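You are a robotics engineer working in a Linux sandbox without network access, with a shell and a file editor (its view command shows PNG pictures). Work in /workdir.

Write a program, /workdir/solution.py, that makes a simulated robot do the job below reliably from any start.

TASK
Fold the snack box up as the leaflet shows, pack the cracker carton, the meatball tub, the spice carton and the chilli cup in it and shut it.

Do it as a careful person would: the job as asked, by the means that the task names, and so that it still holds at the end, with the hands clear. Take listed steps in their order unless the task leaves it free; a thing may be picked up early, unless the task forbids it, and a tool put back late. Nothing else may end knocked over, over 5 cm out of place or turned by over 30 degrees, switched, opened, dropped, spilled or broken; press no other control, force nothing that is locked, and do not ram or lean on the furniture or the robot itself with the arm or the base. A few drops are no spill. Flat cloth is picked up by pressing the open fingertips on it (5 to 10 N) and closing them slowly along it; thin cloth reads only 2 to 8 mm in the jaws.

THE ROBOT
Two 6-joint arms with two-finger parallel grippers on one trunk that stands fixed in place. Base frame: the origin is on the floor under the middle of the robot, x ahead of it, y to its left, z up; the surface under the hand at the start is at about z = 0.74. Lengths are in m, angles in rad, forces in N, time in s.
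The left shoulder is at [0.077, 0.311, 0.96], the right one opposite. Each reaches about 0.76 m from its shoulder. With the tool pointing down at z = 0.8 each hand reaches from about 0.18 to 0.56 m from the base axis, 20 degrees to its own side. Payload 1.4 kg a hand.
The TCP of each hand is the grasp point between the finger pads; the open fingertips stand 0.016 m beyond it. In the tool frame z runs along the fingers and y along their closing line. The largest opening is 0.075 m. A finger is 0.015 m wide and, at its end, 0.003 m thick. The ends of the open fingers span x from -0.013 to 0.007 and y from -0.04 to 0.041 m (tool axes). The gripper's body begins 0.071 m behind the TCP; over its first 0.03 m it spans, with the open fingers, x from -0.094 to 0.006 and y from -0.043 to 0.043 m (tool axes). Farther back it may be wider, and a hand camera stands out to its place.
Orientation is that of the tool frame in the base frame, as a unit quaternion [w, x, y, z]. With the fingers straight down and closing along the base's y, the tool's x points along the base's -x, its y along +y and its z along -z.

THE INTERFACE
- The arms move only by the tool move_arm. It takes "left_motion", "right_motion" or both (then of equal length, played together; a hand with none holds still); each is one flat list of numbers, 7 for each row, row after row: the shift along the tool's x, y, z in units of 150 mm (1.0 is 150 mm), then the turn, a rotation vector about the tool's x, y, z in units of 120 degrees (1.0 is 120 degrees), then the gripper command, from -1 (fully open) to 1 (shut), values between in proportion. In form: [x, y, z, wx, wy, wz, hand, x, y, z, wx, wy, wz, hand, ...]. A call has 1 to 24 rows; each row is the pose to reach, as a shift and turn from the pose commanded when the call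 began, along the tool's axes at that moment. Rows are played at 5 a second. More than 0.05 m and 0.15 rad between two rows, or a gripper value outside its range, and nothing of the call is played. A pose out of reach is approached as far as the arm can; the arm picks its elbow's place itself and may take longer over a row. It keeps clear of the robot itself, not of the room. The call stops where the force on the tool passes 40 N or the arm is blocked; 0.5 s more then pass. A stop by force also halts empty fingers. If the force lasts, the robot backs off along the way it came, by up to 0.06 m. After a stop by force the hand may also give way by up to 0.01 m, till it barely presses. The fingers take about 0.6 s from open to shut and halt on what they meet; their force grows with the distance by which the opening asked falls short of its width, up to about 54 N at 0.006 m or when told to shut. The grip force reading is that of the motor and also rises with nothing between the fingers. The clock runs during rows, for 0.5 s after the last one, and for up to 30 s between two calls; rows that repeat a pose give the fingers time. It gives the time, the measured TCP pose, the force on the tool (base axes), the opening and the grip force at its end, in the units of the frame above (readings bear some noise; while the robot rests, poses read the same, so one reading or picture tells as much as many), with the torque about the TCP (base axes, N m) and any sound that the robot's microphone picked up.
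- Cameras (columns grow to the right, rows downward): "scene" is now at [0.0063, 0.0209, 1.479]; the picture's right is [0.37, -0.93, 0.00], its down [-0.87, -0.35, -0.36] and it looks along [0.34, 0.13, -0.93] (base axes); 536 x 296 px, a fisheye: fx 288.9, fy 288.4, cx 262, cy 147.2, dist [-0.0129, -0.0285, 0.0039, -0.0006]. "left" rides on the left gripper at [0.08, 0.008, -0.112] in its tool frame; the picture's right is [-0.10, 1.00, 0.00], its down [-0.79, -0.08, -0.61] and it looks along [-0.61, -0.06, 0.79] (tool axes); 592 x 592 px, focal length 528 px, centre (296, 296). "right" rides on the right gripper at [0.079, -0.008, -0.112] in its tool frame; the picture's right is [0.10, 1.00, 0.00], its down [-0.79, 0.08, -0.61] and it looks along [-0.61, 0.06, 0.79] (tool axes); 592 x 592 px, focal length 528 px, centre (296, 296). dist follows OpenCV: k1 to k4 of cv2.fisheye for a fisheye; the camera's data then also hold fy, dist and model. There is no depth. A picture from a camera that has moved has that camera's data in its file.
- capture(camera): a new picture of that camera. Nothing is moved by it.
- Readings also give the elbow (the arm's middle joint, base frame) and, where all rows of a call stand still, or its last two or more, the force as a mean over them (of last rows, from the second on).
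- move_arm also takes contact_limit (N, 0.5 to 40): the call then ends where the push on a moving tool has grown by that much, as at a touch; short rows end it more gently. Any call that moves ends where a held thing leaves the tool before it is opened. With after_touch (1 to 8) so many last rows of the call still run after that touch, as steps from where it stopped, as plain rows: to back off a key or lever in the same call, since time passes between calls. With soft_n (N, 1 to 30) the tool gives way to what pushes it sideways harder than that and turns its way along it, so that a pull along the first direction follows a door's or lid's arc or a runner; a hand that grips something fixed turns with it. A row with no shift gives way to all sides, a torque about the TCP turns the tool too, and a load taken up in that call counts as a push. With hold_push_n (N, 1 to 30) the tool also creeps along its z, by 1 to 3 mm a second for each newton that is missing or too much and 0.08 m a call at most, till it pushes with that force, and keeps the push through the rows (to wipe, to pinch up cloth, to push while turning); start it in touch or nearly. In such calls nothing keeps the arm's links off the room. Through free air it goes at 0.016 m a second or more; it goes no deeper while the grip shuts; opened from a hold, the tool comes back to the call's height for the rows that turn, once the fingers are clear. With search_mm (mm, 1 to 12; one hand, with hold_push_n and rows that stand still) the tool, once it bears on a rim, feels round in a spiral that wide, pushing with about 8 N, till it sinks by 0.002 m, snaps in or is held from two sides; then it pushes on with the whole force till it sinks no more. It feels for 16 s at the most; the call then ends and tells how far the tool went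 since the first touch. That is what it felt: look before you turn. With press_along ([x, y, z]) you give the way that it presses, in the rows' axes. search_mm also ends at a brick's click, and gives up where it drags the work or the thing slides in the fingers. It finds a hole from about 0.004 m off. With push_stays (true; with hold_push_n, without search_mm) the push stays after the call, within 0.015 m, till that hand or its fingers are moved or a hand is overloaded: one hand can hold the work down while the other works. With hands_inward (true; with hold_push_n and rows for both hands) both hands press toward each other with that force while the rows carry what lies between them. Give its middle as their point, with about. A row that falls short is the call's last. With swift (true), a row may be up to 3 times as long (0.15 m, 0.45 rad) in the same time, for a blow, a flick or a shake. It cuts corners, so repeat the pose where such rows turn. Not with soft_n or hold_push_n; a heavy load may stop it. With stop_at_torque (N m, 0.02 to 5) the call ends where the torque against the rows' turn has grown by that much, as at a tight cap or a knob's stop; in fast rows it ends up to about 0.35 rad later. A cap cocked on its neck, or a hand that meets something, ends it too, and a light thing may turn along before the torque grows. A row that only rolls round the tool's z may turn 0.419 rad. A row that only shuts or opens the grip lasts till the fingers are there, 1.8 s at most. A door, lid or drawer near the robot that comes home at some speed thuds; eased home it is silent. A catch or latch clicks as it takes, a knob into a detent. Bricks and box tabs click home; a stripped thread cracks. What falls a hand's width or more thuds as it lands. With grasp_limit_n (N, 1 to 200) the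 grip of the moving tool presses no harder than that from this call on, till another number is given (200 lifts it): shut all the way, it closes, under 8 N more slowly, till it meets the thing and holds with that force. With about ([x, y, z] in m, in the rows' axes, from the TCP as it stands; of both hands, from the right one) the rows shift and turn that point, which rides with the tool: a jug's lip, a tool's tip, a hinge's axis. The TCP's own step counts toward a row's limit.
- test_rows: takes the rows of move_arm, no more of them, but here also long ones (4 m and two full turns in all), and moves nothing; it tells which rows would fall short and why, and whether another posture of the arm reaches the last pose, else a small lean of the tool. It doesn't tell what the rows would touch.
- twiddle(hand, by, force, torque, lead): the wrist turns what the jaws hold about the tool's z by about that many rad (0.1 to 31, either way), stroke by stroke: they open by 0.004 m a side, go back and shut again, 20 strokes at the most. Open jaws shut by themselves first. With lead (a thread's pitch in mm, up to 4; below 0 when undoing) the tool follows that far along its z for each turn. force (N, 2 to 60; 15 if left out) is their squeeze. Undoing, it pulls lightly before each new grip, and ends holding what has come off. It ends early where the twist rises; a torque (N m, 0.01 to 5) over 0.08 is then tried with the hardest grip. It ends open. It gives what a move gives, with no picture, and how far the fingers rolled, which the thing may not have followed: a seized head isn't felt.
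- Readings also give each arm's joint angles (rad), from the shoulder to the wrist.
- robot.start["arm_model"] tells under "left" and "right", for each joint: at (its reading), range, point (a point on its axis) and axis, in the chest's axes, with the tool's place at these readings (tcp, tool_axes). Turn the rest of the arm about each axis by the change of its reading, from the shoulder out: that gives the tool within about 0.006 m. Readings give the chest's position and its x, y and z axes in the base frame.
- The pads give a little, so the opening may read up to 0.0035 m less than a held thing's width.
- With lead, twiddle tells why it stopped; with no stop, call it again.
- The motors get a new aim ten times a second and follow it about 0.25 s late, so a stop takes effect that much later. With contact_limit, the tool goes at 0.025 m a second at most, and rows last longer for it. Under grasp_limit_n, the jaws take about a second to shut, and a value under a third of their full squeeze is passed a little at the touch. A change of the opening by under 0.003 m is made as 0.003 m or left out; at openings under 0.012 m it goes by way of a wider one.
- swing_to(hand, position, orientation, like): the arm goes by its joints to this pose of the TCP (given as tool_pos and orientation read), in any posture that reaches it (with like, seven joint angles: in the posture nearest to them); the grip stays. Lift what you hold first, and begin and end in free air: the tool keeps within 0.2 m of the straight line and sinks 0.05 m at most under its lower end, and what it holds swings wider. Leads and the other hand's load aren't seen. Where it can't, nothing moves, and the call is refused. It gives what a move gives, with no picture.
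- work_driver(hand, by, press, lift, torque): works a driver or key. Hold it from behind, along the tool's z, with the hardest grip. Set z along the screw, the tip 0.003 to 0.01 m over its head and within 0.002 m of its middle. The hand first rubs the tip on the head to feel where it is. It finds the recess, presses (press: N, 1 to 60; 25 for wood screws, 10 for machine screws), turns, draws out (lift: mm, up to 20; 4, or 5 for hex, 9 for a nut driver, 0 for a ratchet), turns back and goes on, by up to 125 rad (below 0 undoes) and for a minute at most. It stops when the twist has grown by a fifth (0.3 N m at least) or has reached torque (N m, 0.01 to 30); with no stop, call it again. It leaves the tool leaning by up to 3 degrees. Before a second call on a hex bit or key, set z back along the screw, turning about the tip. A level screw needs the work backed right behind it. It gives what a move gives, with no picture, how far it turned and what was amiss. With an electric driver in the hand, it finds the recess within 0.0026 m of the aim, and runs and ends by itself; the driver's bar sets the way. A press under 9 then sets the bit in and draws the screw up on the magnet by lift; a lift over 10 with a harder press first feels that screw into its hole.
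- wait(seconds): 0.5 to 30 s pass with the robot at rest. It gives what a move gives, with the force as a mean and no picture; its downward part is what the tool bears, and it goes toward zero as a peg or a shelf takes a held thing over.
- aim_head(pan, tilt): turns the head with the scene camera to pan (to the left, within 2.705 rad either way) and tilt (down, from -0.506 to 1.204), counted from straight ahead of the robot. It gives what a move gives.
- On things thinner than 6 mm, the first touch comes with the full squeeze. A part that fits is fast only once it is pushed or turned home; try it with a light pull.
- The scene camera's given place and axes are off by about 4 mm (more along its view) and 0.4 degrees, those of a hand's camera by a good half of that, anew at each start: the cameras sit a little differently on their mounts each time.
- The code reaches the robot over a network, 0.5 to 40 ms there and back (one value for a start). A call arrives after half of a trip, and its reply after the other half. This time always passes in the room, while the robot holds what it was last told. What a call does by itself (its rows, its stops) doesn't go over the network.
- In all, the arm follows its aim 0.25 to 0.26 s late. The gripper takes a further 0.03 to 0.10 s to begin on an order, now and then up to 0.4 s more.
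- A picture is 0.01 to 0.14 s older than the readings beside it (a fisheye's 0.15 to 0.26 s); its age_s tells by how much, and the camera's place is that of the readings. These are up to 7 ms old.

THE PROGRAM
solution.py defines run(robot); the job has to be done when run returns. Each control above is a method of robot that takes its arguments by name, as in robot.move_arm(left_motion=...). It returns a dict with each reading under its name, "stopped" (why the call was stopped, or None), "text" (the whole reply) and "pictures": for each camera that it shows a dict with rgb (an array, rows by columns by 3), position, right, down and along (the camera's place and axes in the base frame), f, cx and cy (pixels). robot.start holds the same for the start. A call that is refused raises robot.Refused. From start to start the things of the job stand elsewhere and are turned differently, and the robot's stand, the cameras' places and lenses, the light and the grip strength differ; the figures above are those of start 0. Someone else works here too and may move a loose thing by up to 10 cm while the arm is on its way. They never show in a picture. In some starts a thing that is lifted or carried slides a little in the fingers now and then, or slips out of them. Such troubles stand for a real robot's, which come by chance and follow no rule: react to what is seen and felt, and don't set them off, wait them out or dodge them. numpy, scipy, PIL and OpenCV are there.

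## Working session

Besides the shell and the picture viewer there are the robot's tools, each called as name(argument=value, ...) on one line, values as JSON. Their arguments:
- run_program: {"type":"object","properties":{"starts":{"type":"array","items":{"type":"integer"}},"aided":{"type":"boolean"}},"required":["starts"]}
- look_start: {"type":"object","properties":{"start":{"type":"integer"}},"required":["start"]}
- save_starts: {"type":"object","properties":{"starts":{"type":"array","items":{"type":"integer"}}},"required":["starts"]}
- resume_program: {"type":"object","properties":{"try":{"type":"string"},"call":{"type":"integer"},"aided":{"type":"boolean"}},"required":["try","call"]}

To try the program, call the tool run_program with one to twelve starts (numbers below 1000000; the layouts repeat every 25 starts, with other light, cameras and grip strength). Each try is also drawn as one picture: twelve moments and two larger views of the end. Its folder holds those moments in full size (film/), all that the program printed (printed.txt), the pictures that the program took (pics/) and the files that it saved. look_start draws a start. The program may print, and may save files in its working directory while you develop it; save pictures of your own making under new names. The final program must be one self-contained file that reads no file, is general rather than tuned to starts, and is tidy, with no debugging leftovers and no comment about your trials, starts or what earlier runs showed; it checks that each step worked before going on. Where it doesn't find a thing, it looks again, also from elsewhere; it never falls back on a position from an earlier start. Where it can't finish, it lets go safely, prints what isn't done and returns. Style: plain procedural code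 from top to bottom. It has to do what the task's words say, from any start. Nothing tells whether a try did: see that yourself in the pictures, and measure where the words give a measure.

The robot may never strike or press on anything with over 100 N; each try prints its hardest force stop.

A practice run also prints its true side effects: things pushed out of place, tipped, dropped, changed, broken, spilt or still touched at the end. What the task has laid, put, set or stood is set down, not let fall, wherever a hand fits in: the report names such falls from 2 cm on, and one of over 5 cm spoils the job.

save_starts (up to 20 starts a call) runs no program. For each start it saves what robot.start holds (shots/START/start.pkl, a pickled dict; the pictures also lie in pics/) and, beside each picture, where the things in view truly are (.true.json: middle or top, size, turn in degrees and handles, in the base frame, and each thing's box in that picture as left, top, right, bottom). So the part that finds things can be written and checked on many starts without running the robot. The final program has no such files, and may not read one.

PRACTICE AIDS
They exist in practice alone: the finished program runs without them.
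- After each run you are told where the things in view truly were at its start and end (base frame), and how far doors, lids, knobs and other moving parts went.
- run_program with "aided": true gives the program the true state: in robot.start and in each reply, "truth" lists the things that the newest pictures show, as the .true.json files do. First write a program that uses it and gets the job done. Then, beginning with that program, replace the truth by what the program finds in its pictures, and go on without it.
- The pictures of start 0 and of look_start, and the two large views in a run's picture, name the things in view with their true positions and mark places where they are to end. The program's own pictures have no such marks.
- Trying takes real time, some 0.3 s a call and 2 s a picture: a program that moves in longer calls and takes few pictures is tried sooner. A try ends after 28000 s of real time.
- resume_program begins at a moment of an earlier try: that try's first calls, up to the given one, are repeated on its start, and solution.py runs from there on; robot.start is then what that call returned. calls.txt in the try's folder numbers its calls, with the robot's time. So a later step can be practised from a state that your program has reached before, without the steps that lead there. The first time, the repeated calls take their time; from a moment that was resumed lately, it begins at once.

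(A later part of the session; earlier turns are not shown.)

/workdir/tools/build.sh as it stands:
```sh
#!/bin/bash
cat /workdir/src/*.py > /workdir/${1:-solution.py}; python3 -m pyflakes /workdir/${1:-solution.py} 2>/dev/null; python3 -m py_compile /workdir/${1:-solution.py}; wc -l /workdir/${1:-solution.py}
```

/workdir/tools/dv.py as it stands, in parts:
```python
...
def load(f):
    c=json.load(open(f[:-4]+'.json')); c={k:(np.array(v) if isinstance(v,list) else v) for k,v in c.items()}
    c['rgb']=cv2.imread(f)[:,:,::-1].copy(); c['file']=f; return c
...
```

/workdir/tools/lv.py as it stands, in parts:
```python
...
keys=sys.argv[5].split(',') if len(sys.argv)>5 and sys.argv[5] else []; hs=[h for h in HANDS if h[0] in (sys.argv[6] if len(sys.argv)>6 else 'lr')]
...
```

run_program(starts=[60,35,10,1010,53,61], aided=true)

```text
start 60: the program ran to its end; ended at 403 s after 177 calls; force stops 0; side effects: snack crackers broken; picture: runs/125_start60/film.png
truly, at the start (base frame, m): snack box middle [0.435, -0.17, 0.741], turned 175.0 degrees; cracker carton middle [0.682, 0.206, 0.761], turned -81.0 degrees; meatball tub middle [0.47, 0.232, 0.762], turned -81.0 degrees; spice carton middle [0.598, 0.253, 0.76], turned -81.0 degrees; chilli cup middle [0.547, 0.168, 0.761], turned -81.0 degrees; snack box right front ear middle [0.329, -0.053, 0.741], turned to -0.0 degrees (shut 90.0, open 0.0); snack box right side middle [0.319, -0.16, 0.741], turned to 0.0 degrees (shut 90.0, open 0.0); snack box front wall middle [0.444, -0.065, 0.741], turned to -0.0 degrees (shut 90.0, open 0.0); snack box wall top middle [0.447, -0.037, 0.741], turned to -0.0 degrees (shut 90.0, open 0.0); snack box inner wall middle [0.449, -0.009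, 0.741], turned to 0.0 degrees (shut 90.0, open 0.0); snack box right back ear middle [0.309, -0.265, 0.741], turned to 0.0 degrees (shut 90.0, open 0.0); snack box back wall middle [0.425, -0.276, 0.741], turned to -0.0 degrees (shut 90.0, open 0.0); snack box left front ear middle [0.56, -0.074, 0.741], turned to -0.0 degrees (shut 90.0, open 0.0); snack box right lid wing middle [0.31, -0.37, 0.741], turned to 0.0 degrees (shut 90.0, open 0.0); snack box left side middle [0.55, -0.181, 0.741], turned to 0.0 degrees (shut 90.0, open 0.0); snack box lid middle [0.415, -0.377, 0.741], turned to 0.0 degrees (shut 90.0, open 0.0)
truly, at the end (base frame, m): snack box middle [0.435, -0.17, 0.741], turned 175.0 degrees; cracker carton middle [0.697, 0.198, 0.761], turned -82.0 degrees; snack box inside top [0.434, -0.172, 0.743], turned 175.0 degrees; meatball tub middle [0.47, 0.232, 0.762], turned -81.0 degrees; spice carton middle [0.599, 0.253, 0.76], turned -81.0 degrees; chilli cup middle [0.547, 0.168, 0.761], turned -81.0 degrees; goods board middle [0.575, 0.213, 0.746], turned -81.0 degrees; snack box left front ear middle [0.56, -0.074, 0.741], turned to -0.0 degrees (shut 90.0, open 0.0); snack box inner wall middle [0.449, -0.009, 0.741], turned to 0.0 degrees (shut 90.0, open 0.0); snack box lid flap middle [0.406, -0.473, 0.741], turned to 0.0 degrees (shut 90.0, open 0.0); snack box wall top middle [0.447, -0.037, 0.741], turned to -0.0 degrees (shut 90.0, open 0.0); snack box right lid wing middle [0.31, -0.37, 0.741], turned to 0.0 degrees (shut 90.0, open 0.0); snack box front wall middle [0.444, -0.065, 0.741], turned to -0.0 degrees (shut 90.0, open 0.0); snack box leaflet middle [0.796, -0.174, 0.873], turned -80.0 degrees; snack box lid middle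 [0.415, -0.377, 0.741], turned to 0.0 degrees (shut 90.0, open 0.0); snack box left side middle [0.55, -0.181, 0.741], turned to 0.0 degrees (shut 90.0, open 0.0)
truly, parts that move: snack box right front ear turns from 90 (shut) to 0 (open) degrees: -0 at the start, -0 to -0 on the way, -0 at the end; snack box right side turns from 90 (shut) to 0 (open) degrees: 0 at the start, 0 to 0 on the way, 0 at the end; snack box front wall turns from 90 (shut) to 0 (open) degrees: -0 at the start, -0 to -0 on the way, -0 at the end; snack box wall top turns from 90 (shut) to 0 (open) degrees: -0 at the start, -0 to -0 on the way, -0 at the end; snack box inner wall turns from 90 (shut) to 0 (open) degrees: 0 at the start, 0 to 0 on the way, 0 at the end; snack box right back ear turns from 90 (shut) to 0 (open) degrees: 0 at the start, 0 to 0 on the way, 0 at the end; snack box back wall turns from 90 (shut) to 0 (open) degrees: -0 at the start, -0 to -0 on the way, -0 at the end; snack box left front ear turns from 90 (shut) to 0 (open) degrees: -0 at the start, -0 to -0 on the way, -0 at the end

start 35: the program ran to its end; ended at 406 s after 178 calls; force stops 0; side effects: none; picture: runs/125_start35/film.png
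truly, at the start (base frame, m): snack box middle [0.435, -0.17, 0.741], turned 175.0 degrees; cracker carton middle [0.682, 0.206, 0.761], turned -81.0 degrees; meatball tub middle [0.47, 0.232, 0.762], turned -81.0 degrees; spice carton middle [0.598, 0.253, 0.76], turned -81.0 degrees; chilli cup middle [0.547, 0.168, 0.761], turned -81.0 degrees; snack box right front ear middle [0.329, -0.053, 0.741], turned to -0.0 degrees (shut 90.0, open 0.0); snack box right side middle [0.319, -0.159, 0.741], turned to 0.0 degrees (shut 90.0, open 0.0); snack box right back ear middle [0.309, -0.265, 0.741], turned to 0.0 degrees (shut 90.0, open 0.0); snack box front wall middle [0.444, -0.064, 0.741], turned to -0.0 degrees (shut 90.0, open 0.0); snack box wall top middle [0.447, -0.037, 0.741], turned to -0.0 degrees (shut 90.0, open 0.0); snack box inner wall middle [0.449, -0.009, 0.741], turned to 0.0 degrees (shut 90.0, open 0.0); snack box back wall middle [0.425, -0.276, 0.741], turned to -0.0 degrees (shut 90.0, open 0.0); snack box right lid wing middle [0.31, -0.37, 0.741], turned to 0.0 degrees (shut 90.0, open 0.0); snack box left front ear middle [0.56, -0.074, 0.741], turned to -0.0 degrees (shut 90.0, open 0.0); snack box left side middle [0.55, -0.181, 0.741], turned to 0.0 degrees (shut 90.0, open 0.0); snack box lid middle [0.416, -0.377, 0.741], turned to 0.0 degrees (shut 90.0, open 0.0)
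truly, at the end (base frame, m): snack box middle [0.435, -0.17, 0.741], turned 175.0 degrees; cracker carton middle [0.701, 0.21, 0.761], turned -81.0 degrees; snack box inside top [0.434, -0.172, 0.743], turned 175.0 degrees; meatball tub middle [0.47, 0.232, 0.762], turned -81.0 degrees; spice carton middle [0.599, 0.253, 0.76], turned -81.0 degrees; chilli cup middle [0.547, 0.168, 0.761], turned -81.0 degrees; goods board middle [0.575, 0.214, 0.746], turned -81.0 degrees; snack box left front ear middle [0.56, -0.074, 0.741], turned to -0.0 degrees (shut 90.0, open 0.0); snack box inner wall middle [0.449, -0.009, 0.741], turned to 0.0 degrees (shut 90.0, open 0.0); snack box lid flap middle [0.407, -0.473, 0.741], turned to 0.0 degrees (shut 90.0, open 0.0); snack box wall top middle [0.447, -0.037, 0.741], turned to -0.0 degrees (shut 90.0, open 0.0); snack box right lid wing middle [0.31, -0.37, 0.741], turned to 0.0 degrees (shut 90.0, open 0.0); snack box front wall middle [0.444, -0.064, 0.741], turned to -0.0 degrees (shut 90.0, open 0.0); snack box leaflet middle [0.797, -0.174, 0.873], turned -80.0 degrees; snack box lid middle [0.416, -0.377, 0.741], turned to 0.0 degrees (shut 90.0, open 0.0); snack box left side middle [0.55, -0.181, 0.741], turned to 0.0 degrees (shut 90.0, open 0.0)
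truly, parts that move: snack box right front ear turns from 90 (shut) to 0 (open) degrees: -0 at the start, -0 to -0 on the way, -0 at the end; snack box right side turns from 90 (shut) to 0 (open) degrees: 0 at the start, 0 to 0 on the way, 0 at the end; snack box right back ear turns from 90 (shut) to 0 (open) degrees: 0 at the start, 0 to 0 on the way, 0 at the end; snack box front wall turns from 90 (shut) to 0 (open) degrees: -0 at the start, -0 to -0 on the way, -0 at the end; snack box wall top turns from 90 (shut) to 0 (open) degrees: -0 at the start, -0 to -0 on the way, -0 at the end; snack box inner wall turns from 90 (shut) to 0 (open) degrees: 0 at the start, 0 to 0 on the way, 0 at the end; snack box back wall turns from 90 (shut) to 0 (open) degrees: -0 at the start, -0 to -0 on the way, -0 at the end; snack box right lid wing turns from 90 (shut) to 0 (open) degrees: 0 at the start, 0 to 0 on the way, 0 at the end

start 10: the program ran to its end; ended at 396 s after 176 calls; force stops 0; side effects: none; picture: runs/125_start10/film.png
truly, at the start (base frame, m): snack box middle [0.435, -0.17, 0.741], turned 175.0 degrees; cracker carton middle [0.682, 0.206, 0.761], turned -81.0 degrees; snack box inside top [0.434, -0.172, 0.743], turned 175.0 degrees; meatball tub middle [0.47, 0.232, 0.762], turned -81.0 degrees; spice carton middle [0.598, 0.253, 0.76], turned -81.0 degrees; chilli cup middle [0.547, 0.168, 0.761], turned -81.0 degrees; snack box right side middle [0.319, -0.159, 0.741], turned to 0.0 degrees (shut 90.0, open 0.0); snack box right front ear middle [0.329, -0.053, 0.741], turned to -0.0 degrees (shut 90.0, open 0.0); snack box right back ear middle [0.309, -0.265, 0.741], turned to 0.0 degrees (shut 90.0, open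 0.0); snack box front wall middle [0.444, -0.064, 0.741], turned to -0.0 degrees (shut 90.0, open 0.0); snack box wall top middle [0.447, -0.037, 0.741], turned to -0.0 degrees (shut 90.0, open 0.0); snack box inner wall middle [0.449, -0.009, 0.741], turned to 0.0 degrees (shut 90.0, open 0.0); snack box back wall middle [0.425, -0.276, 0.741], turned to -0.0 degrees (shut 90.0, open 0.0); snack box right lid wing middle [0.31, -0.37, 0.741], turned to 0.0 degrees (shut 90.0, open 0.0); snack box left side middle [0.55, -0.181, 0.741], turned to 0.0 degrees (shut 90.0, open 0.0); snack box left front ear middle [0.56, -0.074, 0.741], turned to -0.0 degrees (shut 90.0, open 0.0)
truly, at the end (base frame, m): snack box middle [0.435, -0.17, 0.741], turned 175.0 degrees; cracker carton middle [0.7, 0.215, 0.761], turned -81.0 degrees; snack box inside top [0.434, -0.172, 0.743], turned 175.0 degrees; meatball tub middle [0.47, 0.232, 0.762], turned -81.0 degrees; spice carton middle [0.598, 0.253, 0.76], turned -81.0 degrees; chilli cup middle [0.547, 0.168, 0.761], turned -81.0 degrees; goods board middle [0.575, 0.214, 0.746], turned -81.0 degrees; snack box left front ear middle [0.56, -0.074, 0.741], turned to -0.0 degrees (shut 90.0, open 0.0); snack box inner wall middle [0.449, -0.009, 0.741], turned to 0.0 degrees (shut 90.0, open 0.0); snack box lid flap middle [0.407, -0.473, 0.741], turned to 0.0 degrees (shut 90.0, open 0.0); snack box wall top middle [0.447, -0.037, 0.741], turned to -0.0 degrees (shut 90.0, open 0.0); snack box right lid wing middle [0.31, -0.37, 0.741], turned to 0.0 degrees (shut 90.0, open 0.0); snack box front wall middle [0.444, -0.064, 0.741], turned to -0.0 degrees (shut 90.0, open 0.0); snack box leaflet middle [0.797, -0.174, 0.873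], turned -80.0 degrees; snack box lid middle [0.416, -0.377, 0.741], turned to 0.0 degrees (shut 90.0, open 0.0); snack box left side middle [0.55, -0.181, 0.741], turned to 0.0 degrees (shut 90.0, open 0.0)
truly, parts that move: snack box right side turns from 90 (shut) to 0 (open) degrees: 0 at the start, 0 to 0 on the way, 0 at the end; snack box right front ear turns from 90 (shut) to 0 (open) degrees: -0 at the start, -0 to -0 on the way, -0 at the end; snack box right back ear turns from 90 (shut) to 0 (open) degrees: 0 at the start, 0 to 0 on the way, 0 at the end; snack box front wall turns from 90 (shut) to 0 (open) degrees: -0 at the start, -0 to -0 on the way, -0 at the end; snack box wall top turns from 90 (shut) to 0 (open) degrees: -0 at the start, -0 to -0 on the way, -0 at the end; snack box inner wall turns from 90 (shut) to 0 (open) degrees: 0 at the start, 0 to 0 on the way, 0 at the end; snack box back wall turns from 90 (shut) to 0 (open) degrees: -0 at the start, -0 to -0 on the way, -0 at the end; snack box right lid wing turns from 90 (shut) to 0 (open) degrees: 0 at the start, 0 to 0 on the way, 0 at the end

start 1010: the program ran to its end; ended at 404 s after 180 calls; force stops 0; side effects: none; picture: runs/125_start1010/film.png
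truly, at the start (base frame, m): snack box middle [0.435, -0.17, 0.741], turned 175.0 degrees; cracker carton middle [0.682, 0.206, 0.761], turned -81.0 degrees; snack box inside top [0.434, -0.172, 0.743], turned 175.0 degrees; meatball tub middle [0.47, 0.232, 0.762], turned -81.0 degrees; spice carton middle [0.598, 0.253, 0.76], turned -81.0 degrees; chilli cup middle [0.547, 0.168, 0.761], turned -81.0 degrees; snack box right side middle [0.319, -0.159, 0.741], turned to 0.0 degrees (shut 90.0, open 0.0); snack box right front ear middle [0.329, -0.053, 0.741], turned to -0.0 degrees (shut 90.0, open 0.0); snack box front wall middle [0.444, -0.064, 0.741], turned to -0.0 degrees (shut 90.0, open 0.0); snack box wall top middle [0.447, -0.037, 0.741], turned to -0.0 degrees (shut 90.0, open 0.0); snack box right back ear middle [0.309, -0.265, 0.741], turned to 0.0 degrees (shut 90.0, open 0.0); snack box inner wall middle [0.449, -0.009, 0.741], turned to 0.0 degrees (shut 90.0, open 0.0); snack box back wall middle [0.425, -0.276, 0.741], turned to -0.0 degrees (shut 90.0, open 0.0); snack box left side middle [0.55, -0.181, 0.741], turned to 0.0 degrees (shut 90.0, open 0.0); snack box left front ear middle [0.56, -0.074, 0.741], turned to -0.0 degrees (shut 90.0, open 0.0); snack box right lid wing middle [0.31, -0.37, 0.741], turned to 0.0 degrees (shut 90.0, open 0.0)
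truly, at the end (base frame, m): snack box middle [0.435, -0.17, 0.741], turned 175.0 degrees; cracker carton middle [0.694, 0.21, 0.761], turned -81.0 degrees; snack box inside top [0.434, -0.172, 0.743], turned 175.0 degrees; meatball tub middle [0.47, 0.232, 0.762], turned -81.0 degrees; spice carton middle [0.598, 0.253, 0.76], turned -81.0 degrees; chilli cup middle [0.547, 0.168, 0.761], turned -81.0 degrees; goods board middle [0.575, 0.214, 0.746], turned -81.0 degrees; snack box left front ear middle [0.56, -0.074, 0.741], turned to -0.0 degrees (shut 90.0, open 0.0); snack box inner wall middle [0.449, -0.009, 0.741], turned to 0.0 degrees (shut 90.0, open 0.0); snack box wall top middle [0.447, -0.037, 0.741], turned to -0.0 degrees (shut 90.0, open 0.0); snack box lid flap middle [0.407, -0.473, 0.741], turned to 0.0 degrees (shut 90.0, open 0.0); snack box right lid wing middle [0.31, -0.37, 0.741], turned to 0.0 degrees (shut 90.0, open 0.0); snack box front wall middle [0.444, -0.064, 0.741], turned to -0.0 degrees (shut 90.0, open 0.0); snack box leaflet middle [0.797, -0.174, 0.873], turned -80.0 degrees; snack box lid middle [0.416, -0.377, 0.741], turned to 0.0 degrees (shut 90.0, open 0.0); snack box left side middle [0.55, -0.181, 0.741], turned to 0.0 degrees (shut 90.0, open 0.0)
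truly, parts that move: snack box right side turns from 90 (shut) to 0 (open) degrees: 0 at the start, 0 to 0 on the way, 0 at the end; snack box right front ear turns from 90 (shut) to 0 (open) degrees: -0 at the start, -0 to -0 on the way, -0 at the end; snack box front wall turns from 90 (shut) to 0 (open) degrees: -0 at the start, -0 to -0 on the way, -0 at the end; snack box wall top turns from 90 (shut) to 0 (open) degrees: -0 at the start, -0 to -0 on the way, -0 at the end; snack box right back ear turns from 90 (shut) to 0 (open) degrees: 0 at the start, 0 to 0 on the way, 0 at the end; snack box inner wall turns from 90 (shut) to 0 (open) degrees: 0 at the start, 0 to 0 on the way, 0 at the end; snack box back wall turns from 90 (shut) to 0 (open) degrees: -0 at the start, -0 to -0 on the way, -0 at the end; snack box left side turns from 90 (shut) to 0 (open) degrees: 0 at the start, 0 to 0 on the way, 0 at the end

start 53: the program ran to its end; ended at 186 s after 83 calls; force stops 1, the hardest at 40 N; side effects: none; picture: runs/125_start53/film.png
truly, at the start (base frame, m): snack box middle [0.348, -0.163, 0.741], turned -177.0 degrees; cracker carton middle [0.586, 0.137, 0.761], turned -99.0 degrees; snack box inside top [0.348, -0.165, 0.743], turned -177.0 degrees; meatball tub middle [0.393, 0.229, 0.762], turned -99.0 degrees; spice carton middle [0.521, 0.208, 0.76], turned -99.0 degrees; chilli cup middle [0.445, 0.144, 0.761], turned -99.0 degrees; snack box front wall middle [0.343, -0.057, 0.741], turned to -0.0 degrees (shut 90.0, open 0.0); snack box right side middle [0.232, -0.169, 0.741], turned to 0.0 degrees (shut 90.0, open 0.0); snack box wall top middle [0.342, -0.029, 0.741], turned to -0.0 degrees (shut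 90.0, open 0.0); snack box right front ear middle [0.227, -0.062, 0.741], turned to -0.0 degrees (shut 90.0, open 0.0); snack box inner wall middle [0.341, -0.002, 0.741], turned to -0.0 degrees (shut 90.0, open 0.0); snack box back wall middle [0.354, -0.269, 0.741], turned to -0.0 degrees (shut 90.0, open 0.0); snack box left side middle [0.464, -0.158, 0.741], turned to 0.0 degrees (shut 90.0, open 0.0); snack box left front ear middle [0.459, -0.05, 0.741], turned to -0.0 degrees (shut 90.0, open 0.0); snack box right back ear middle [0.238, -0.275, 0.741], turned to 0.0 degrees (shut 90.0, open 0.0); snack box left back ear middle [0.469, -0.263, 0.741], turned to 0.0 degrees (shut 90.0, open 0.0)
truly, at the end (base frame, m): snack box middle [0.348, -0.163, 0.741], turned -177.0 degrees; cracker carton middle [0.58, 0.199, 0.761], turned -99.0 degrees; snack box inside top [0.348, -0.165, 0.743], turned -177.0 degrees; meatball tub middle [0.393, 0.229, 0.762], turned -99.0 degrees; spice carton middle [0.518, 0.209, 0.76], turned -101.0 degrees; chilli cup middle [0.445, 0.144, 0.761], turned -99.0 degrees; goods board middle [0.486, 0.178, 0.746], turned -99.0 degrees; snack box left front ear middle [0.459, -0.05, 0.741], turned to -0.0 degrees (shut 90.0, open 0.0); snack box inner wall middle [0.341, -0.002, 0.741], turned to -0.0 degrees (shut 90.0, open 0.0); snack box lid flap middle [0.363, -0.467, 0.741], turned to 0.0 degrees (shut 90.0, open 0.0); snack box wall top middle [0.342, -0.029, 0.741], turned to -0.0 degrees (shut 90.0, open 0.0); snack box right lid wing middle [0.253, -0.379, 0.741], turned to 0.0 degrees (shut 90.0, open 0.0); snack box front wall middle [0.343, -0.057, 0.741], turned to -0.0 degrees (shut 90.0, open 0.0); snack box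 left side middle [0.464, -0.158, 0.741], turned to 0.0 degrees (shut 90.0, open 0.0); snack box leaflet middle [0.651, -0.185, 0.873], turned -96.0 degrees; snack box lid middle [0.358, -0.37, 0.741], turned to 0.0 degrees (shut 90.0, open 0.0)
truly, parts that move: snack box front wall turns from 90 (shut) to 0 (open) degrees: -0 at the start, -0 to -0 on the way, -0 at the end; snack box right side turns from 90 (shut) to 0 (open) degrees: 0 at the start, 0 to 0 on the way, 0 at the end; snack box wall top turns from 90 (shut) to 0 (open) degrees: -0 at the start, -0 to -0 on the way, -0 at the end; snack box right front ear turns from 90 (shut) to 0 (open) degrees: -0 at the start, -0 to -0 on the way, -0 at the end; snack box inner wall turns from 90 (shut) to 0 (open) degrees: -0 at the start, -0 to -0 on the way, -0 at the end; snack box back wall turns from 90 (shut) to 0 (open) degrees: -0 at the start, -0 to -0 on the way, -0 at the end; snack box left side turns from 90 (shut) to 0 (open) degrees: 0 at the start, 0 to 0 on the way, 0 at the end; snack box left front ear turns from 90 (shut) to 0 (open) degrees: -0 at the start, -0 to -0 on the way, -0 at the end

start 61: the program ran to its end; ended at 401 s after 181 calls; force stops 0; side effects: none; picture: runs/125_start61/film.png
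truly, at the start (base frame, m): snack box middle [0.398, -0.169, 0.741], turned 176.0 degrees; cracker carton middle [0.569, 0.106, 0.761], turned -114.0 degrees; snack box inside top [0.398, -0.171, 0.743], turned 176.0 degrees; meatball tub middle [0.406, 0.244, 0.762], turned -114.0 degrees; spice carton middle [0.525, 0.191, 0.76], turned -114.0 degrees; chilli cup middle [0.435, 0.149, 0.761], turned -114.0 degrees; snack box right side middle [0.282, -0.161, 0.741], turned to 0.0 degrees (shut 90.0, open 0.0); snack box right front ear middle [0.29, -0.053, 0.741], turned to -0.0 degrees (shut 90.0, open 0.0); snack box front wall middle [0.406, -0.063, 0.741], turned to -0.0 degrees (shut 90.0, open 0.0); snack box wall top middle [0.408, -0.036, 0.741], turned to -0.0 degrees (shut 90.0, open 0.0); snack box right back ear middle [0.274, -0.266, 0.741], turned to 0.0 degrees (shut 90.0, open 0.0); snack box inner wall middle [0.41, -0.008, 0.741], turned to -0.0 degrees (shut 90.0, open 0.0); snack box back wall middle [0.39, -0.275, 0.741], turned to -0.0 degrees (shut 90.0, open 0.0); snack box left side middle [0.514, -0.178, 0.741], turned to 0.0 degrees (shut 90.0, open 0.0); snack box left front ear middle [0.521, -0.071, 0.741], turned to -0.0 degrees (shut 90.0, open 0.0); snack box right lid wing middle [0.276, -0.371, 0.741], turned to 0.0 degrees (shut 90.0, open 0.0)
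truly, at the end (base frame, m): snack box middle [0.398, -0.169, 0.741], turned 176.0 degrees; cracker carton middle [0.58, 0.129, 0.761], turned -116.0 degrees; snack box inside top [0.398, -0.171, 0.743], turned 176.0 degrees; meatball tub middle [0.406, 0.244, 0.762], turned -114.0 degrees; spice carton middle [0.525, 0.191, 0.76], turned -114.0 degrees; chilli cup middle [0.435, 0.149, 0.761], turned -114.0 degrees; goods board middle [0.483, 0.171, 0.746], turned -114.0 degrees; snack box left front ear middle [0.521, -0.071, 0.741], turned to -0.0 degrees (shut 90.0, open 0.0); snack box inner wall middle [0.41, -0.008, 0.741], turned to -0.0 degrees (shut 90.0, open 0.0); snack box wall top middle [0.408, -0.036, 0.741], turned to -0.0 degrees (shut 90.0, open 0.0); snack box front wall middle [0.406, -0.063, 0.741], turned to -0.0 degrees (shut 90.0, open 0.0); snack box left side middle [0.514, -0.178, 0.741], turned to 0.0 degrees (shut 90.0, open 0.0); snack box lid flap middle [0.375, -0.472, 0.741], turned to 0.0 degrees (shut 90.0, open 0.0); snack box right lid wing middle [0.276, -0.371, 0.741], turned to 0.0 degrees (shut 90.0, open 0.0); snack box right front ear middle [0.29, -0.053, 0.741], turned to -0.0 degrees (shut 90.0, open 0.0); snack box lid middle [0.382, -0.376, 0.741], turned to 0.0 degrees (shut 90.0, open 0.0)
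truly, parts that move: snack box right side turns from 90 (shut) to 0 (open) degrees: 0 at the start, 0 to 0 on the way, 0 at the end; snack box right front ear turns from 90 (shut) to 0 (open) degrees: -0 at the start, -0 to -0 on the way, -0 at the end; snack box front wall turns from 90 (shut) to 0 (open) degrees: -0 at the start, -0 to -0 on the way, -0 at the end; snack box wall top turns from 90 (shut) to 0 (open) degrees: -0 at the start, -0 to -0 on the way, -0 at the end; snack box right back ear turns from 90 (shut) to 0 (open) degrees: 0 at the start, 0 to 0 on the way, 0 at the end; snack box inner wall turns from 90 (shut) to 0 (open) degrees: -0 at the start, -0 to -0 on the way, -0 at the end; snack box back wall turns from 90 (shut) to 0 (open) degrees: -0 at the start, -0 to -0 on the way, -0 at the end; snack box left side turns from 90 (shut) to 0 (open) degrees: 0 at the start, 0 to 0 on the way, 0 at the end
```

```bash
cd /workdir && tools/build.sh; grep -v "cal \|survey\|sight\|END\|mode" runs/125_*/log.txt | cut -c9-180
```

```text
2135 /workdir/solution.py
_start10/log.txt:span 66 64.1(6) 64.1(6) 64.1(6) 64.1(6) 64.4(6) 64.4(7) 64.1(7) 64.4(6) 63.6(8) 64.1(7) 64.1(7) 64.1(6) 63.6(8) 64.4(7) 
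_start10/log.txt:span 66 64.1(7) 63.6(10) 63.8(9) 64.1(7) 64.1(8) 63.8(10) 64.1(7) 64.4(6) 64.4(7) 64.4(6) 64.1(7) 64.4(7) 64.4(6) 64.4(7) 
_start10/log.txt:span 66 64.1(7) 63.8(9) 63.8(8) 64.1(8) 64.4(7) 63.6(10) 64.1(8) 63.8(9) 64.1(8) 64.1(7) 64.4(6) 63.8(9) 63.8(10) 64.1(6) 
_start10/log.txt:span 66 64.1(6) 63.8(9) 64.1(7) 64.1(8) 63.8(9) 64.1(8) 64.1(6) 64.4(6) 63.8(9) 64.1(7) 64.1(6) 64.1(6) 64.1(7) 63.6(11) 
_start1010/log.txt:span 66 63.6(7) 63.6(8) 63.6(6) 62.9(10) 63.6(7) 62.9(9) 63.3(8) 63.6(6) 63.3(10) 62.9(9) 62.5(9) 62.5(11) 63.3(7) 63.3(8) 
_start1010/log.txt:span 66 62.9(10) 62.5(10) 62.5(11) 62.5(11) 62.5(11) 62.5(10) 62.5(11) 62.5(10) 63.3(6) 62.5(9) 62.9(8) 62.5(9) 62.5(10) 62.9(8) 
_start1010/log.txt:span 66 62.9(9) 62.5(10) 62.9(8) 62.5(11) 62.5(11) 63.3(8) 62.9(8) 62.9(8) 63.3(6) 62.5(10) 63.3(7) 63.3(7) 62.5(10) 63.3(6) 
_start1010/log.txt:span 66 62.5(10) 63.3(7) 63.3(6) 62.9(8) 62.5(9) 62.5(10) 63.3(7) 62.9(9) 62.5(9) 62.9(8) 63.3(6) 61.4(10) 61.8(8) 62.2(7) 
_start35/log.txt:span 66 64.0(8) 63.7(9) 63.7(8) 63.7(8) 64.0(6) 63.7(8) 64.0(7) 63.3(8) 63.0(10) 62.6(11) 63.0(9) 63.3(7) 62.6(11) 63.3(7) 
_start35/log.txt:span 66 62.6(10) 62.6(10) 62.3(11) 63.0(7) 62.6(10) 62.6(10) 62.6(8) 62.3(10) 62.6(10) 63.0(8) 63.3(7) 62.6(10) 62.3(12) 62.6(9) 
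_start35/log.txt:span 66 62.3(10) 62.6(8) 62.3(10) 63.0(7) 63.0(7) 62.3(10) 62.6(8) 63.0(7) 62.6(8) 63.0(6) 62.3(10) 62.6(9) 63.0(7) 62.3(10) 
_start35/log.txt:span 66 62.3(10) 62.6(8) 62.3(10) 62.3(10) 62.6(9) 62.3(10) 62.6(8) 62.3(10) 62.3(11) 62.6(8) 62.6(8) 62.3(9) 62.6(8) 63.0(6) 
_start53/log.txt:span 44 42.0(8) 42.0(8) 42.0(8) 42.0(9) 41.9(9) 41.9(9) 42.0(9) 41.9(10) 42.3(7) 41.7(11) 41.9(9) 42.3(7) 42.0(9) 42.3(6) 
_start53/log.txt:
_start53/log.txt:  >> 81 locate:100>snap_from:56>set_jaws:316 stopped in row 3 (left hand): the force on the tool passed its limit at 40 N (the readings are from after the 
_start53/log.txt:FAIL the left arm stopped: stopped in row 3 (left hand): the force on the tool passed its limit at 40 N (the readings are from after the stop); the command
_start60/log.txt:span 66 63.2(10) 62.9(10) 63.5(6) 63.5(7) 62.6(10) 63.5(7) 61.3(10) 62.1(6) 61.8(8) 61.3(9) 61.8(8) 61.8(7) 62.1(6) 61.8(8) 
_start60/log.txt:span 66 61.8(8) 59.9(10) 59.4(10) 60.2(7) 59.7(10) 60.2(6) 60.2(6) 59.7(10) 
_start60/log.txt:  >> 95  heard: crack
_start60/log.txt:59.1(9) 59.1(7) 59.4(7) 59.4(7) 59.4(7) 59.4(7) 
_start60/log.txt:span 66 59.4(8) 59.7(6) 58.3(11) 59.4(8) 59.4(7) 59.4(8) 59.1(8) 59.4(7) 59.4(8) 58.6(9) 58.9(10) 58.6(10) 59.4(7) 59.1(8) 
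_start60/log.txt:span 66 11.9(0) 21.6(0) 31.9(0) 33.2(0) 59.4(8) 59.4(8) 59.4(7) 59.4(8) 59.4(8) 59.1(7) 59.4(8) 59.4(6) 59.1(7) 59.4(8) 
_start61/log.txt:span 66 63.1(9) 62.9(11) 63.4(9) 63.6(7) 63.6(7) 63.8(6) 63.8(6) 63.4(9) 62.9(12) 62.9(10) 62.6(11) 62.4(11) 62.6(9) 62.4(11) 
_start61/log.txt:span 66 62.4(12) 62.6(10) 62.9(8) 62.6(10) 62.4(11) 62.9(8) 62.4(11) 62.6(9) 62.4(11) 62.4(11) 62.6(10) 62.9(8) 62.9(8) 62.4(11) 
_start61/log.txt:span 66 62.4(10) 63.1(6) 62.6(10) 62.9(8) 63.1(6) 62.6(10) 62.9(8) 62.6(9) 63.1(7) 62.4(10) 62.6(9) 62.4(11) 62.9(8) 62.6(10) 
_start61/log.txt:span 66 62.9(8) 62.6(9) 62.6(10) 62.4(11) 62.6(10) 62.9(9) 62.4(11) 62.6(9) 62.4(11) 62.4(10) 62.9(8) 63.1(6) 62.9(9) 62.9(9) 
```

```bash
cd /workdir && cat runs/125_start53/log.txt | cut -c1-400 | tail -20; tail -12 runs/125_start53/calls.txt | cut -c1-300; cat runs/112_start53/printed.txt | cut -c1-400
```

```text
mode 2 70 10
6 survey edge 195 board low 83 leaflet [ 533.  -376.8] [577.   40.8] box [ 345.9 -157.2    3.1]  box 348 -163 y3 z0 t0
20 cal left 6 (1019, 1079) joints [-0.2 -0.3 -0.2  3.2 -1.   1.9] base [11.3  7.6  0.3] lag [0.2 0.7 0.5 0.1 0.4 0.4] nudge 0.27 48s
34 cal right 6 (754, 769) joints [ 0.1  0.3  0.6 -2.5 -0.5 -0. ] base [-4.1  2.8  3.7] lag [0.2 0.5 0.2 0.4 0.3 0.2] nudge 0.21 36s
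40 sight cra 0.75 z9 t0 err [ 0.2  0.8 -1. ] 
43 sight cra 0.01 z9 t0  
45 sight cra 0.44 z9 t0  
47 sight cra 0.78 z9 t0 err [0.2 0.2 0.5] 
50 sight cra 0.82 z9 t0 err [4.2 3.4 0.5] 
span 44 42.0(8) 42.0(8) 42.0(8) 42.0(9) 41.9(9) 41.9(9) 42.0(9) 41.9(10) 42.3(7) 41.7(11) 41.9(9) 42.3(7) 42.0(9) 42.3(6) 

  >> 81 locate:100>snap_from:56>set_jaws:316 stopped in row 3 (left hand): the force on the tool passed its limit at 40 N (the readings are from after the 
FAIL the left arm stopped: stopped in row 3 (left hand): the force on the tool passed its limit at 40 N (the readings are from after the stop); the commanded pose is now the measured one 
END 83 t=186 real 261s  box 348 -163 y3 z0 t0
72 167.7 s move_arm
73 169.0 s move_arm
74 171.9 s move_arm
75 173.2 s move_arm
76 176.2 s move_arm
77 177.5 s move_arm
78 180.5 s move_arm
79 181.8 s move_arm
80 183.3 s move_arm
81 184.6 s move_arm
82 185.3 s swing_to
83 186.0 s swing_to
Trying again: the right arm stopped: stopped in row 2 (right hand): the force on the tool passed its limit at 40 N (the readings are from after the stop); the commanded pose is now the measured one
Trying again: the right arm stopped: out of reach
Trying again: the right arm stopped: out of reach
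Trying again: the right arm stopped: out of reach
Trying again: the right arm stopped: out of reach
Trying again: the box is not where it was
Trying again: the box is not where it was
The box is folded, packed and shut.
```

```bash
cd /workdir && cat src/a_arm.py
```

```text
"""Fold the snack box as its leaflet shows, pack the four goods in it and shut it.

Lengths are in mm, angles in degrees (joint angles in rad), forces in N.
The box frame has its origin under the middle of the box's base, y toward the front wall and z up.
"""
import re

import cv2
import numpy as np
from scipy.ndimage import binary_fill_holes
from scipy.spatial import KDTree
from scipy.spatial.transform import Rotation

HANDS = ("left", "right")
OTHER = {"left": "right", "right": "left"}

# All that is known so far, filled in as the job goes on:
#   robot, reply, clicks        the robot, its last readings and how many clicks it has heard
#   aim, sent, sense, lag       for each arm: where it is to be, its command, which way each joint last went and its drag
#   errors, mount, lens         for each camera: how far it and its arm are off, its seat on the hand and its lens
#   box, angles, seen           the box's place (x, y, yaw), its creases' angles and the edges that the head saw of it
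#   edge, board, things, goods  the table's edge, the board's outline, points to keep clear of and the goods' places
#   calibrated, looks, stage, seated, home   how far the work has got
S = {}


class Trouble(Exception):
    """A step that could not be done."""


# ------------------------------------------------------------------ frames

X, Y, Z = np.eye(3)


def vec(*values):
    return np.array(values, float)


def unit(v):
    return v / np.maximum(np.linalg.norm(v, axis=-1, keepdims=True), 1e-9)


def spin(rotvec):
    return cv2.Rodrigues(np.array(rotvec, float))[0]


def unspin(matrix):
    return Rotation.from_matrix(matrix).as_rotvec()


def rot(axis, degrees):
    return spin(np.radians(degrees) * np.asarray(axis, float))


def heading(degrees):
    return vec(np.cos(np.radians(degrees)), np.sin(np.radians(degrees)), 0)


def bearing(v):
    return np.degrees(np.arctan2(v[1], v[0]))


def wrap(degrees, period=360):
    return (degrees + period / 2) % period - period / 2


# ------------------------------------------------------------------ arm model

SIDE = {"left": 1, "right": -1}
JOINT_LOW = vec(-2.57, -1.52, 0.35, -1.52, 0.05, -2.04)
JOINT_HIGH = vec(3.0, 2.04, 3.04, 1.52, 3.09, 2.04)
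JOINT_POINTS = vec([60, 0, -40.9], [80, 0, 0], [80, 0, 264], [325, 0, 324], [399, 0, 324], [434.4, 0, 324])
LINK_MASS = vec(0, 1.47, 0.98, 0.47, 0.40, 0.6)
LINK_MIDDLE = vec([60, 0, 0], [80, 0, 130], [200, 0, 320], [380, 0, 375], [400, 0, 324], [480, 0, 315])
STIFFNESS = vec(80, 80, 80, 10, 10, 10)  # N m per rad
USUAL_LAG = np.radians([0.2, 0.65, 0.45, 0.45, 0.45, 0.4])  # by which friction holds a joint back
MOST_SHIFT = 84  # with its command much farther off than this, the arm counts as blocked
DOWN = np.diag([-1.0, 1, -1])
FINGER_END = 16  # beyond the TCP
OPEN = 75


def shoulder(hand):
    return vec(60, 300 * SIDE[hand], 960)


def links(hand, q):
    """Joint points, joint axes, link frames, TCP and tool axes at these joint angles."""
    s = SIDE[hand]
    turn, shift = np.eye(3), vec(0, 300 * s, 960)
    points, axes, frames = [], [], []
    for point, axis, angle in zip(JOINT_POINTS, (-s * Z, Y, Y, Y, s * Z, -s * X), q - vec(0, 0, 1, 0, 1, 0) * np.pi / 2):
        points.append(turn @ point + shift)
        axes.append(turn @ axis)
        turn = turn @ spin(axis * angle)
        shift = points[-1] - turn @ point
        frames.append((turn, shift))
    return np.array(points), np.array(axes), frames, turn @ vec(565.4, 0, 280) + shift, turn @ rot(Y, 90)


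def joints_at(hand, tcp, axes):
    """Joint angles for a tool pose; the elbow comes out straight where the pose is too far away."""
    s = SIDE[hand]
    wrist = tcp - axes @ vec(44, 0, 166.4) - shoulder(hand)
    yaw = np.arctan2(wrist[1], wrist[0])
    local = spin(-yaw * Z) @ axes
    sway = np.arcsin(np.clip(local[1, 2], -1, 1))
    pitch = (np.arctan2(-local[2, 2], local[0, 2]) + np.pi / 2) % (2 * np.pi) - np.pi / 2
    out, up = np.hypot(*wrist[:2]) - 20 - 74 * np.cos(pitch), wrist[2] + 74 * np.sin(pitch)
    far, upper, fore = np.hypot(out, up), 264, np.hypot(245, 60)
    elbow = np.pi - np.arccos(np.clip((upper**2 + fore**2 - far**2) / (2 * upper * fore), -1, 1)) + np.arctan2(60, 245)
    lift = np.arctan2(out, up) - np.arccos(np.clip((upper**2 + far**2 - fore**2) / (2 * upper * far), -1, 1))
    rest = (spin(pitch * Y) @ spin(sway * Z)).T @ local
    roll = np.arctan2(rest[2, 1], rest[1, 1])
    return vec(-s * yaw, lift, elbow, pitch - lift - elbow + np.pi / 2, np.pi / 2 + s * sway, -s * roll)


def weight_torques(hand, q):
    points, axes, frames, _, _ = links(hand, q)
    middles = np.array([turn @ middle + shift for (turn, shift), middle in zip(frames, LINK_MIDDLE)])
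    return vec(*[axes[j] @ np.cross(LINK_MASS[j:] @ (middles[j:] - points[j]), -0.00981 * Z) for j in range(6)])


def true_pose(hand, q, errors=None):
    """Where the tool truly is. errors: joint offsets, joint flex, the base's shift and turn."""
    e = S["errors"][hand] if errors is None else errors
    tcp, axes = links(hand, q + e[0:6] + e[6:12] * weight_torques(hand, q))[3:]
    tilt = spin(e[15:18])
    return shoulder(hand) + tilt @ (tcp - shoulder(hand)) + e[12:15], tilt @ axes


def true_joints(hand, tcp, axes):
    """The joint readings at which the tool truly has this pose."""
    e = S["errors"][hand]
    back = spin(-e[15:18])
    q = joints_at(hand, shoulder(hand) + back @ (tcp - e[12:15] - shoulder(hand)), back @ axes) - e[0:6]
    return q - e[6:12] * weight_torques(hand, q)


# ------------------------------------------------------------------ moving
#
# An aim tells where a fingertip is to be: the middle between the fingertips (finger 0), or the
# inner edge of the one on the tool's +y or -y side (finger 1 or -1), and with what force it pushes.
# The jaws are told to shut by squeeze beyond the width that they are expected to have.


def aim(tip, axes, width=0, finger=0, force=(0, 0, 0), squeeze=0):
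    return {"tip": vec(*tip), "axes": axes, "width": width, "finger": finger, "force": vec(*force), "squeeze": squeeze}


def tip_offset(width, finger):
    return vec(0, finger * width / 2, FINGER_END)


def tcp_of(goal):
    return goal["tip"] - goal["axes"] @ tip_offset(goal["width"], goal["finger"])


def joints_for(hand, goal):
    return true_joints(hand, tcp_of(goal), goal["axes"])


def spare(hand, goal):
    """How far (rad) the arm stays from its limits at this aim."""
    q = joints_for(hand, goal)
    return min((q - JOINT_LOW).min(), (JOINT_HIGH - q).min(), (q[2] - JOINT_LOW[2]) / 2)


def read_pose(hand):
    w, *xyz = S["reply"][hand + "_orientation"]
    return 1000 * vec(*S["reply"][hand + "_tool_pos"]), Rotation.from_quat([*xyz, w]).as_matrix()


def read_joints(hand):
    return joints_at(hand, *read_pose(hand))


def read_width(hand):
    return 1000 * S["reply"][hand + "_gripper_width"]


def read_tip(hand, finger=0):
    tcp, axes = true_pose(hand, read_joints(hand))
    return tcp + axes @ tip_offset(read_width(hand), finger)


def leverage(hand, q, width, finger):
    """Joint torques per newton at the fingertip."""
    points, axes, _, tcp, tool = links(hand, q)
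    return np.cross(axes, tcp + tool @ tip_offset(width, finger) - points) / 1000


def read_push(hand, finger=0):
    """The force that the fingertip exerts, from how far the soft joints trail their command."""
    q, trust = read_joints(hand), vec(1, 0.7, 1, 8, 8, 8)
    torques = STIFFNESS * (joints_at(hand, *S["sent"][hand]) - S["sense"][hand] * S["lag"][hand] - q)
    return np.linalg.lstsq(leverage(hand, q, read_width(hand), finger) * trust[:, None], torques * trust, rcond=None)[0]


def call(name, **arguments):
    """Use one of the robot's controls and keep its readings."""
    try:
        reply = getattr(S["robot"], name)(**arguments)
    except S["robot"].Refused as refusal:
        raise Trouble(name + " was refused: " + str(refusal)) from refusal
    if "left_tool_pos" in reply:
        S["reply"] = reply
        S["clicks"] += "".join(re.findall(r"heard:.*", reply["text"])).count("click")
    return reply


def adopt(hand, width):
    """Make the pose at which the arm stands its command."""
    S["sent"][hand], S["sense"][hand] = read_pose(hand), np.zeros(6)
    tcp, axes = true_pose(hand, read_joints(hand))
    S["aim"][hand] = aim(tcp + FINGER_END * axes[:, 2], axes, width)
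    try:
        call("swing_to", hand=hand, position=S["reply"][hand + "_tool_pos"], orientation=S["reply"][hand + "_orientation"])
    except Trouble:
        pass


def steps(start, goals, step, turn):
    """The aims from start through the goals, at most step and turn apart."""
    way = []
    for goal in goals:
        first = tcp_of(start) + start["axes"] @ tip_offset(start["width"], goal["finger"])
        about = unspin(start["axes"].T @ goal["axes"])
        far = max(np.linalg.norm(goal["tip"] - first), np.linalg.norm(tcp_of(goal) - tcp_of(start)))
        pushed = np.linalg.norm(goal["force"] - start["force"])
        count = int(np.ceil(max(far / step, np.degrees(np.linalg.norm(about)) / turn, pushed / 5, 0.01) - 1e-3))
        for t in np.arange(1, count + 1) / count:
            way.append(aim(first + t * (goal["tip"] - first), start["axes"] @ spin(t * about),
                           start["width"] + t * (goal["width"] - start["width"]), goal["finger"],
                           start["force"] + t * (goal["force"] - start["force"]), goal["squeeze"]))
        start = goal
    return way


def nearest_joints(hand, goal):
    """Joint angles for an aim; where the wrist is at its end, the fingertip keeps its place and the tool its lean less."""
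    q = joints_for(hand, goal)
    while ((q < JOINT_LOW) | (q > JOINT_HIGH))[3:].any():
        q[3:] += np.clip(np.clip(q, JOINT_LOW + 1e-3, JOINT_HIGH - 1e-3) - q, -0.03, 0.03)[3:]
        tcp, axes = true_pose(hand, q)
        miss = goal["tip"] - tcp - axes @ tip_offset(goal["width"], goal["finger"])
        q[:3] += np.linalg.lstsq(1000 * leverage(hand, q, goal["width"], goal["finger"])[:3].T, miss, rcond=0.1)[0]
    return q


def commands(hand, way):
    """Tool poses to command along the way, led on by what friction and the wanted force take from the joints."""
    poses, before = [], read_joints(hand)
    most = MOST_SHIFT - np.clip(np.linalg.norm(true_pose(hand, before)[0] - tcp_of(S["aim"][hand])) - 5, 0, 30)
    for goal in way:
        q = nearest_joints(hand, goal)
        S["sense"][hand] = np.clip(S["sense"][hand] + (q - before) / vec(1, 1, 1, 2, 2, 2) / 0.0006, -1, 1)
        load = leverage(hand, q, goal["width"], goal["finger"]) @ goal["force"] / STIFFNESS
        load /= max(1, np.linalg.norm(links(hand, q + load)[3] - links(hand, q)[3]) / most)
        while abs(load).max() > 0.005 and trunk_room(hand, q + load, goal["width"]) < 12:
            load *= 0.9
        poses.append(links(hand, np.clip(q + S["sense"][hand] * S["lag"][hand] + load, JOINT_LOW, JOINT_HIGH))[3:])
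        before = q
    return poses


def play(ways, persist=3, **options):
    """Take one or both hands along ways of equal length; up to persist times they go on after a slip in the jaws."""
    poses = {hand: [S["sent"][hand]] + commands(hand, way) for hand, way in ways.items()}
    rows, places = [], []
    for i in range(len(next(iter(ways.values())))):
        legs = {hand: (p[i + 1][0] - p[i][0], unspin(p[i][1].T @ p[i + 1][1])) for hand, p in poses.items()}
        count = 1 + int(max(max(np.linalg.norm(shift) / 48, np.linalg.norm(about) / 0.145) for shift, about in legs.values()))
        for t in np.arange(1, count + 1) / count:
            places.append(i)
            rows.append({hand: (poses[hand][i][0] + t * shift, poses[hand][i][1] @ spin(t * about), ways[hand][i])
                         for hand, (shift, about) in legs.items()})
    for first in range(0, len(rows), 24):
        motions = {hand + "_motion": [] for hand in ways}
        for row in rows[first:first + 24]:
            for hand, (tcp, axes, goal) in row.items():
                origin, frame = S["sent"][hand]
                grip = np.clip(1 - 2 * (goal["width"] - goal["squeeze"]) / OPEN, -1, 1)
                shift, turn = (tcp - origin) @ frame / 150, np.degrees(unspin(frame.T @ axes)) / 120
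                motions[hand + "_motion"] += vec(*shift, *turn, grip).tolist()
        reply = call("move_arm", **motions, **options)
        stopped = reply["stopped"] or ("out of reach" if "out of reach" in reply["text"] else None)
        if stopped:
            where = re.search(r"stopped in row (\d+)", reply["text"])
            last = first + (int(where[1]) if where else len(rows[first:first + 24])) - 1
            recover({hand: goal for hand, (_, _, goal) in rows[min(last, len(rows) - 1)].items()})
            if persist and "left the tool" in reply["text"]:
                return play({hand: way[places[min(last, len(rows) - 1)]:] for hand, way in ways.items()}, persist - 1, **options)
            raise Trouble("the " + " or ".join(ways) + " arm stopped: " + stopped)
        for hand, (tcp, axes, goal) in row.items():
            S["sent"][hand], S["aim"][hand] = (tcp, axes), goal


def recover(reached):
    """A stop takes the load off both hands; the one that had no part in it bears on again."""
    bearing_on = {hand: [goal] for hand, goal in S["aim"].items() if hand not in reached and goal["force"].any()}
    for hand in HANDS:
        goal = reached.get(hand, S["aim"][hand])
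        adopt(hand, goal["width"] - goal["squeeze"])
    if bearing_on:
        play(bearing_on)


def move(hand, goals, step=25, turn=5.5, rest=0, **options):
    way = steps(S["aim"][hand], goals, step, turn)
    play({hand: way + way[-1:] * rest}, **options)


def set_jaws(hand, width):
    move(hand, [dict(S["aim"][hand], width=width, squeeze=0)], rest=2)


def backed(goal, by, **changes):
    """The aim drawn back along the fingers."""
    return dict(goal, tip=goal["tip"] - by * goal["axes"][:, 2], **changes)


def across(v, goal):
    """What is left of v beside the direction in which the aim pushes."""
    return v - unit(goal["force"]) * (v @ unit(goal["force"]))


def work(ways, firm=6, close=2):
    """Take the soft arms along their ways against what they meet, step by step.

    Each hand pushes as its aim says and, across that, with up to firm more to keep to its way.
    """
    for left in range(len(next(iter(ways.values()))), 0, -1):
        goals = {hand: way[-left] for hand, way in ways.items()}
        for _ in range(4):
            extra = {hand: across(read_push(hand, goal["finger"]), goal) for hand, goal in goals.items()}
            play({hand: [dict(goal, force=goal["force"] + unit(extra[hand]) * min(firm, np.linalg.norm(extra[hand])))]
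                  for hand, goal in goals.items()})
            miss = max(np.linalg.norm(across(read_tip(hand, goal["finger"]) - goal["tip"], goal)) for hand, goal in goals.items())
            if miss < (close if left == 1 else 6):
                break
        S["aim"].update(goals)
        if miss > 14:
            raise Trouble("something is in the " + " or ".join(ways) + " hand's way")


def braced(hand, way):
    """Ways for both hands; the other one stays where it holds the box and takes up half of this one's level push."""
    holding = S["aim"][OTHER[hand]]
    own = holding.get("own force", holding["force"])
    return {hand: way, OTHER[hand]: [{**holding, "own force": own, "force": own - goal["force"] * [0.5, 0.5, 0]} for goal in way]}


def shove(hand, goals, most, close=4):
    """Push along each aim's force, harder and harder till the fingertip gets there."""
    need = np.linalg.norm(goals[0]["force"])
    for goal in goals:
        along = unit(goal["force"])
        for _ in range(4):
            play(braced(hand, [dict(goal, force=need * along)]))
            miss = (goal["tip"] - read_tip(hand, goal["finger"])) @ along
            need = np.clip(need + 0.2 * miss, 0.01, most)
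            if miss < close:
                break
        if miss > 14:
            raise Trouble("what the " + hand + " hand pushes does not give way")


def lean(toward, by, roll=0):
    """Tool axes with the gripper's body leant toward a bearing; at roll 0 the +y finger is on that side."""
    return rot(Z, toward) @ rot(Y, by) @ rot(Z, roll - 90) @ DOWN


def begin(robot):
    """Note how the cameras sit on the hands and take the arms over as they stand."""
    S.update(robot=robot, reply=robot.start, clicks=0, sent={}, aim={}, mount={}, lens={}, things={}, goods={})
    S.update(calibrated=False, looks=0, stage=None, seated=False, home=False)
    S["errors"] = {"left": USUAL_ERRORS.copy(), "right": USUAL_ERRORS.copy(), "scene": np.zeros(24)}
    for hand in HANDS:
        (place, axes), (tcp, tool) = picture_pose(robot.start["pictures"][hand]), read_pose(hand)
        S["mount"][hand] = (place - tcp) @ tool, tool.T @ axes
        S["lens"][hand] = {key: robot.start["pictures"][hand][key] for key in ("f", "cx", "cy")}
    S["lag"] = {hand: USUAL_LAG.copy() for hand in HANDS}
    S["sense"] = {hand: np.zeros(6) for hand in HANDS}
    for hand in HANDS:
        adopt(hand, OPEN)
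```

```bash
cd /workdir && cat tools/lv.py | head -50; python3 - <<'E'
import pickle,numpy as np
L=pickle.load(open('runs/125_start53/log.pkl','rb'))
print(type(L),len(L))
for e in L[-8:]:
    print(type(e), e.keys() if isinstance(e,dict) else [type(x) for x in e])
    break
E
```

```text
"lv.py run start first last [keys] [hands]: per-call view of a log"
import sys,pickle,glob,os; os.environ['DRY']='1'; sys.path[:0]=['/workdir/exp2']
from dev import *
L=pickle.load(open(f'/workdir/runs/{sys.argv[1]}_start{sys.argv[2]}/log.pkl','rb')); a,b=int(sys.argv[3]),int(sys.argv[4])
keys=sys.argv[5].split(',') if len(sys.argv)>5 and sys.argv[5] else []; hs=[h for h in HANDS if h[0] in (sys.argv[6] if len(sys.argv)>6 else 'lr')]
f=lambda v:' '.join('%.0f'%x for x in v); f1=lambda v:' '.join('%.1f'%x for x in v)
for e in L:
    if a<=e['n']<=b and 'hands' in e and not(e['where'].split('>')[-1].startswith(('swing','set_jaws')) and 'arrive' not in e['where']):
        s=f"{e['n']} {e['where'].split('>')[0 if 'bring' not in e['where'] else 1].split(':')[1]}>{e['where'].split('>')[-1][:9]}"
        for h in hs:
            if h in e['moved'] or len(hs)==1:
                p=e.get('push',{}).get(h); fi=p[2] if p else 0
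                s+=f" |{h[0]} {f(e['hands'][h][fi if fi>=0 else 2])}"+(f" ({f(e['hands'][h][fi if fi>=0 else 2]-p[1])}) F {f1(p[0])}" if p else '')+" w%.1f g%.0f"%e['hands'][h][3:]
        if 'snack box' in e['truth']:
            A=true_angles(e['truth']); s+=' | '+' '.join(('%s=%.1f' if k in('WT','IW') else '%s=%.0f')%(k,A.get(NM[k],0)) for k in keys)+' b '+f(true_box(e['truth']))
        if '|l' in s or '|r' in s: print(s)
<class 'list'> 83
<class 'dict'> dict_keys(['stopped', 'time_s', 'left_tool_pos', 'left_orientation', 'left_wrist_force', 'left_mean force', 'left_ft_torque', 'left_gripper_width', 'left_grasp_force', 'left_joint angles', 'left_elbow', 'right_tool_pos', 'right_orientation', 'right_wrist_force', 'right_mean force', 'right_ft_torque', 'right_gripper_width', 'right_grasp_force', 'right_joint angles', 'right_elbow', "left joints allow a turn about the tool's z of", 'chest position', 'chest axes', 'head pan, tilt', 'n', 'name', 'truth', 'where', 'sent0', 'args', 'hands', 'moved', 'push'])
```

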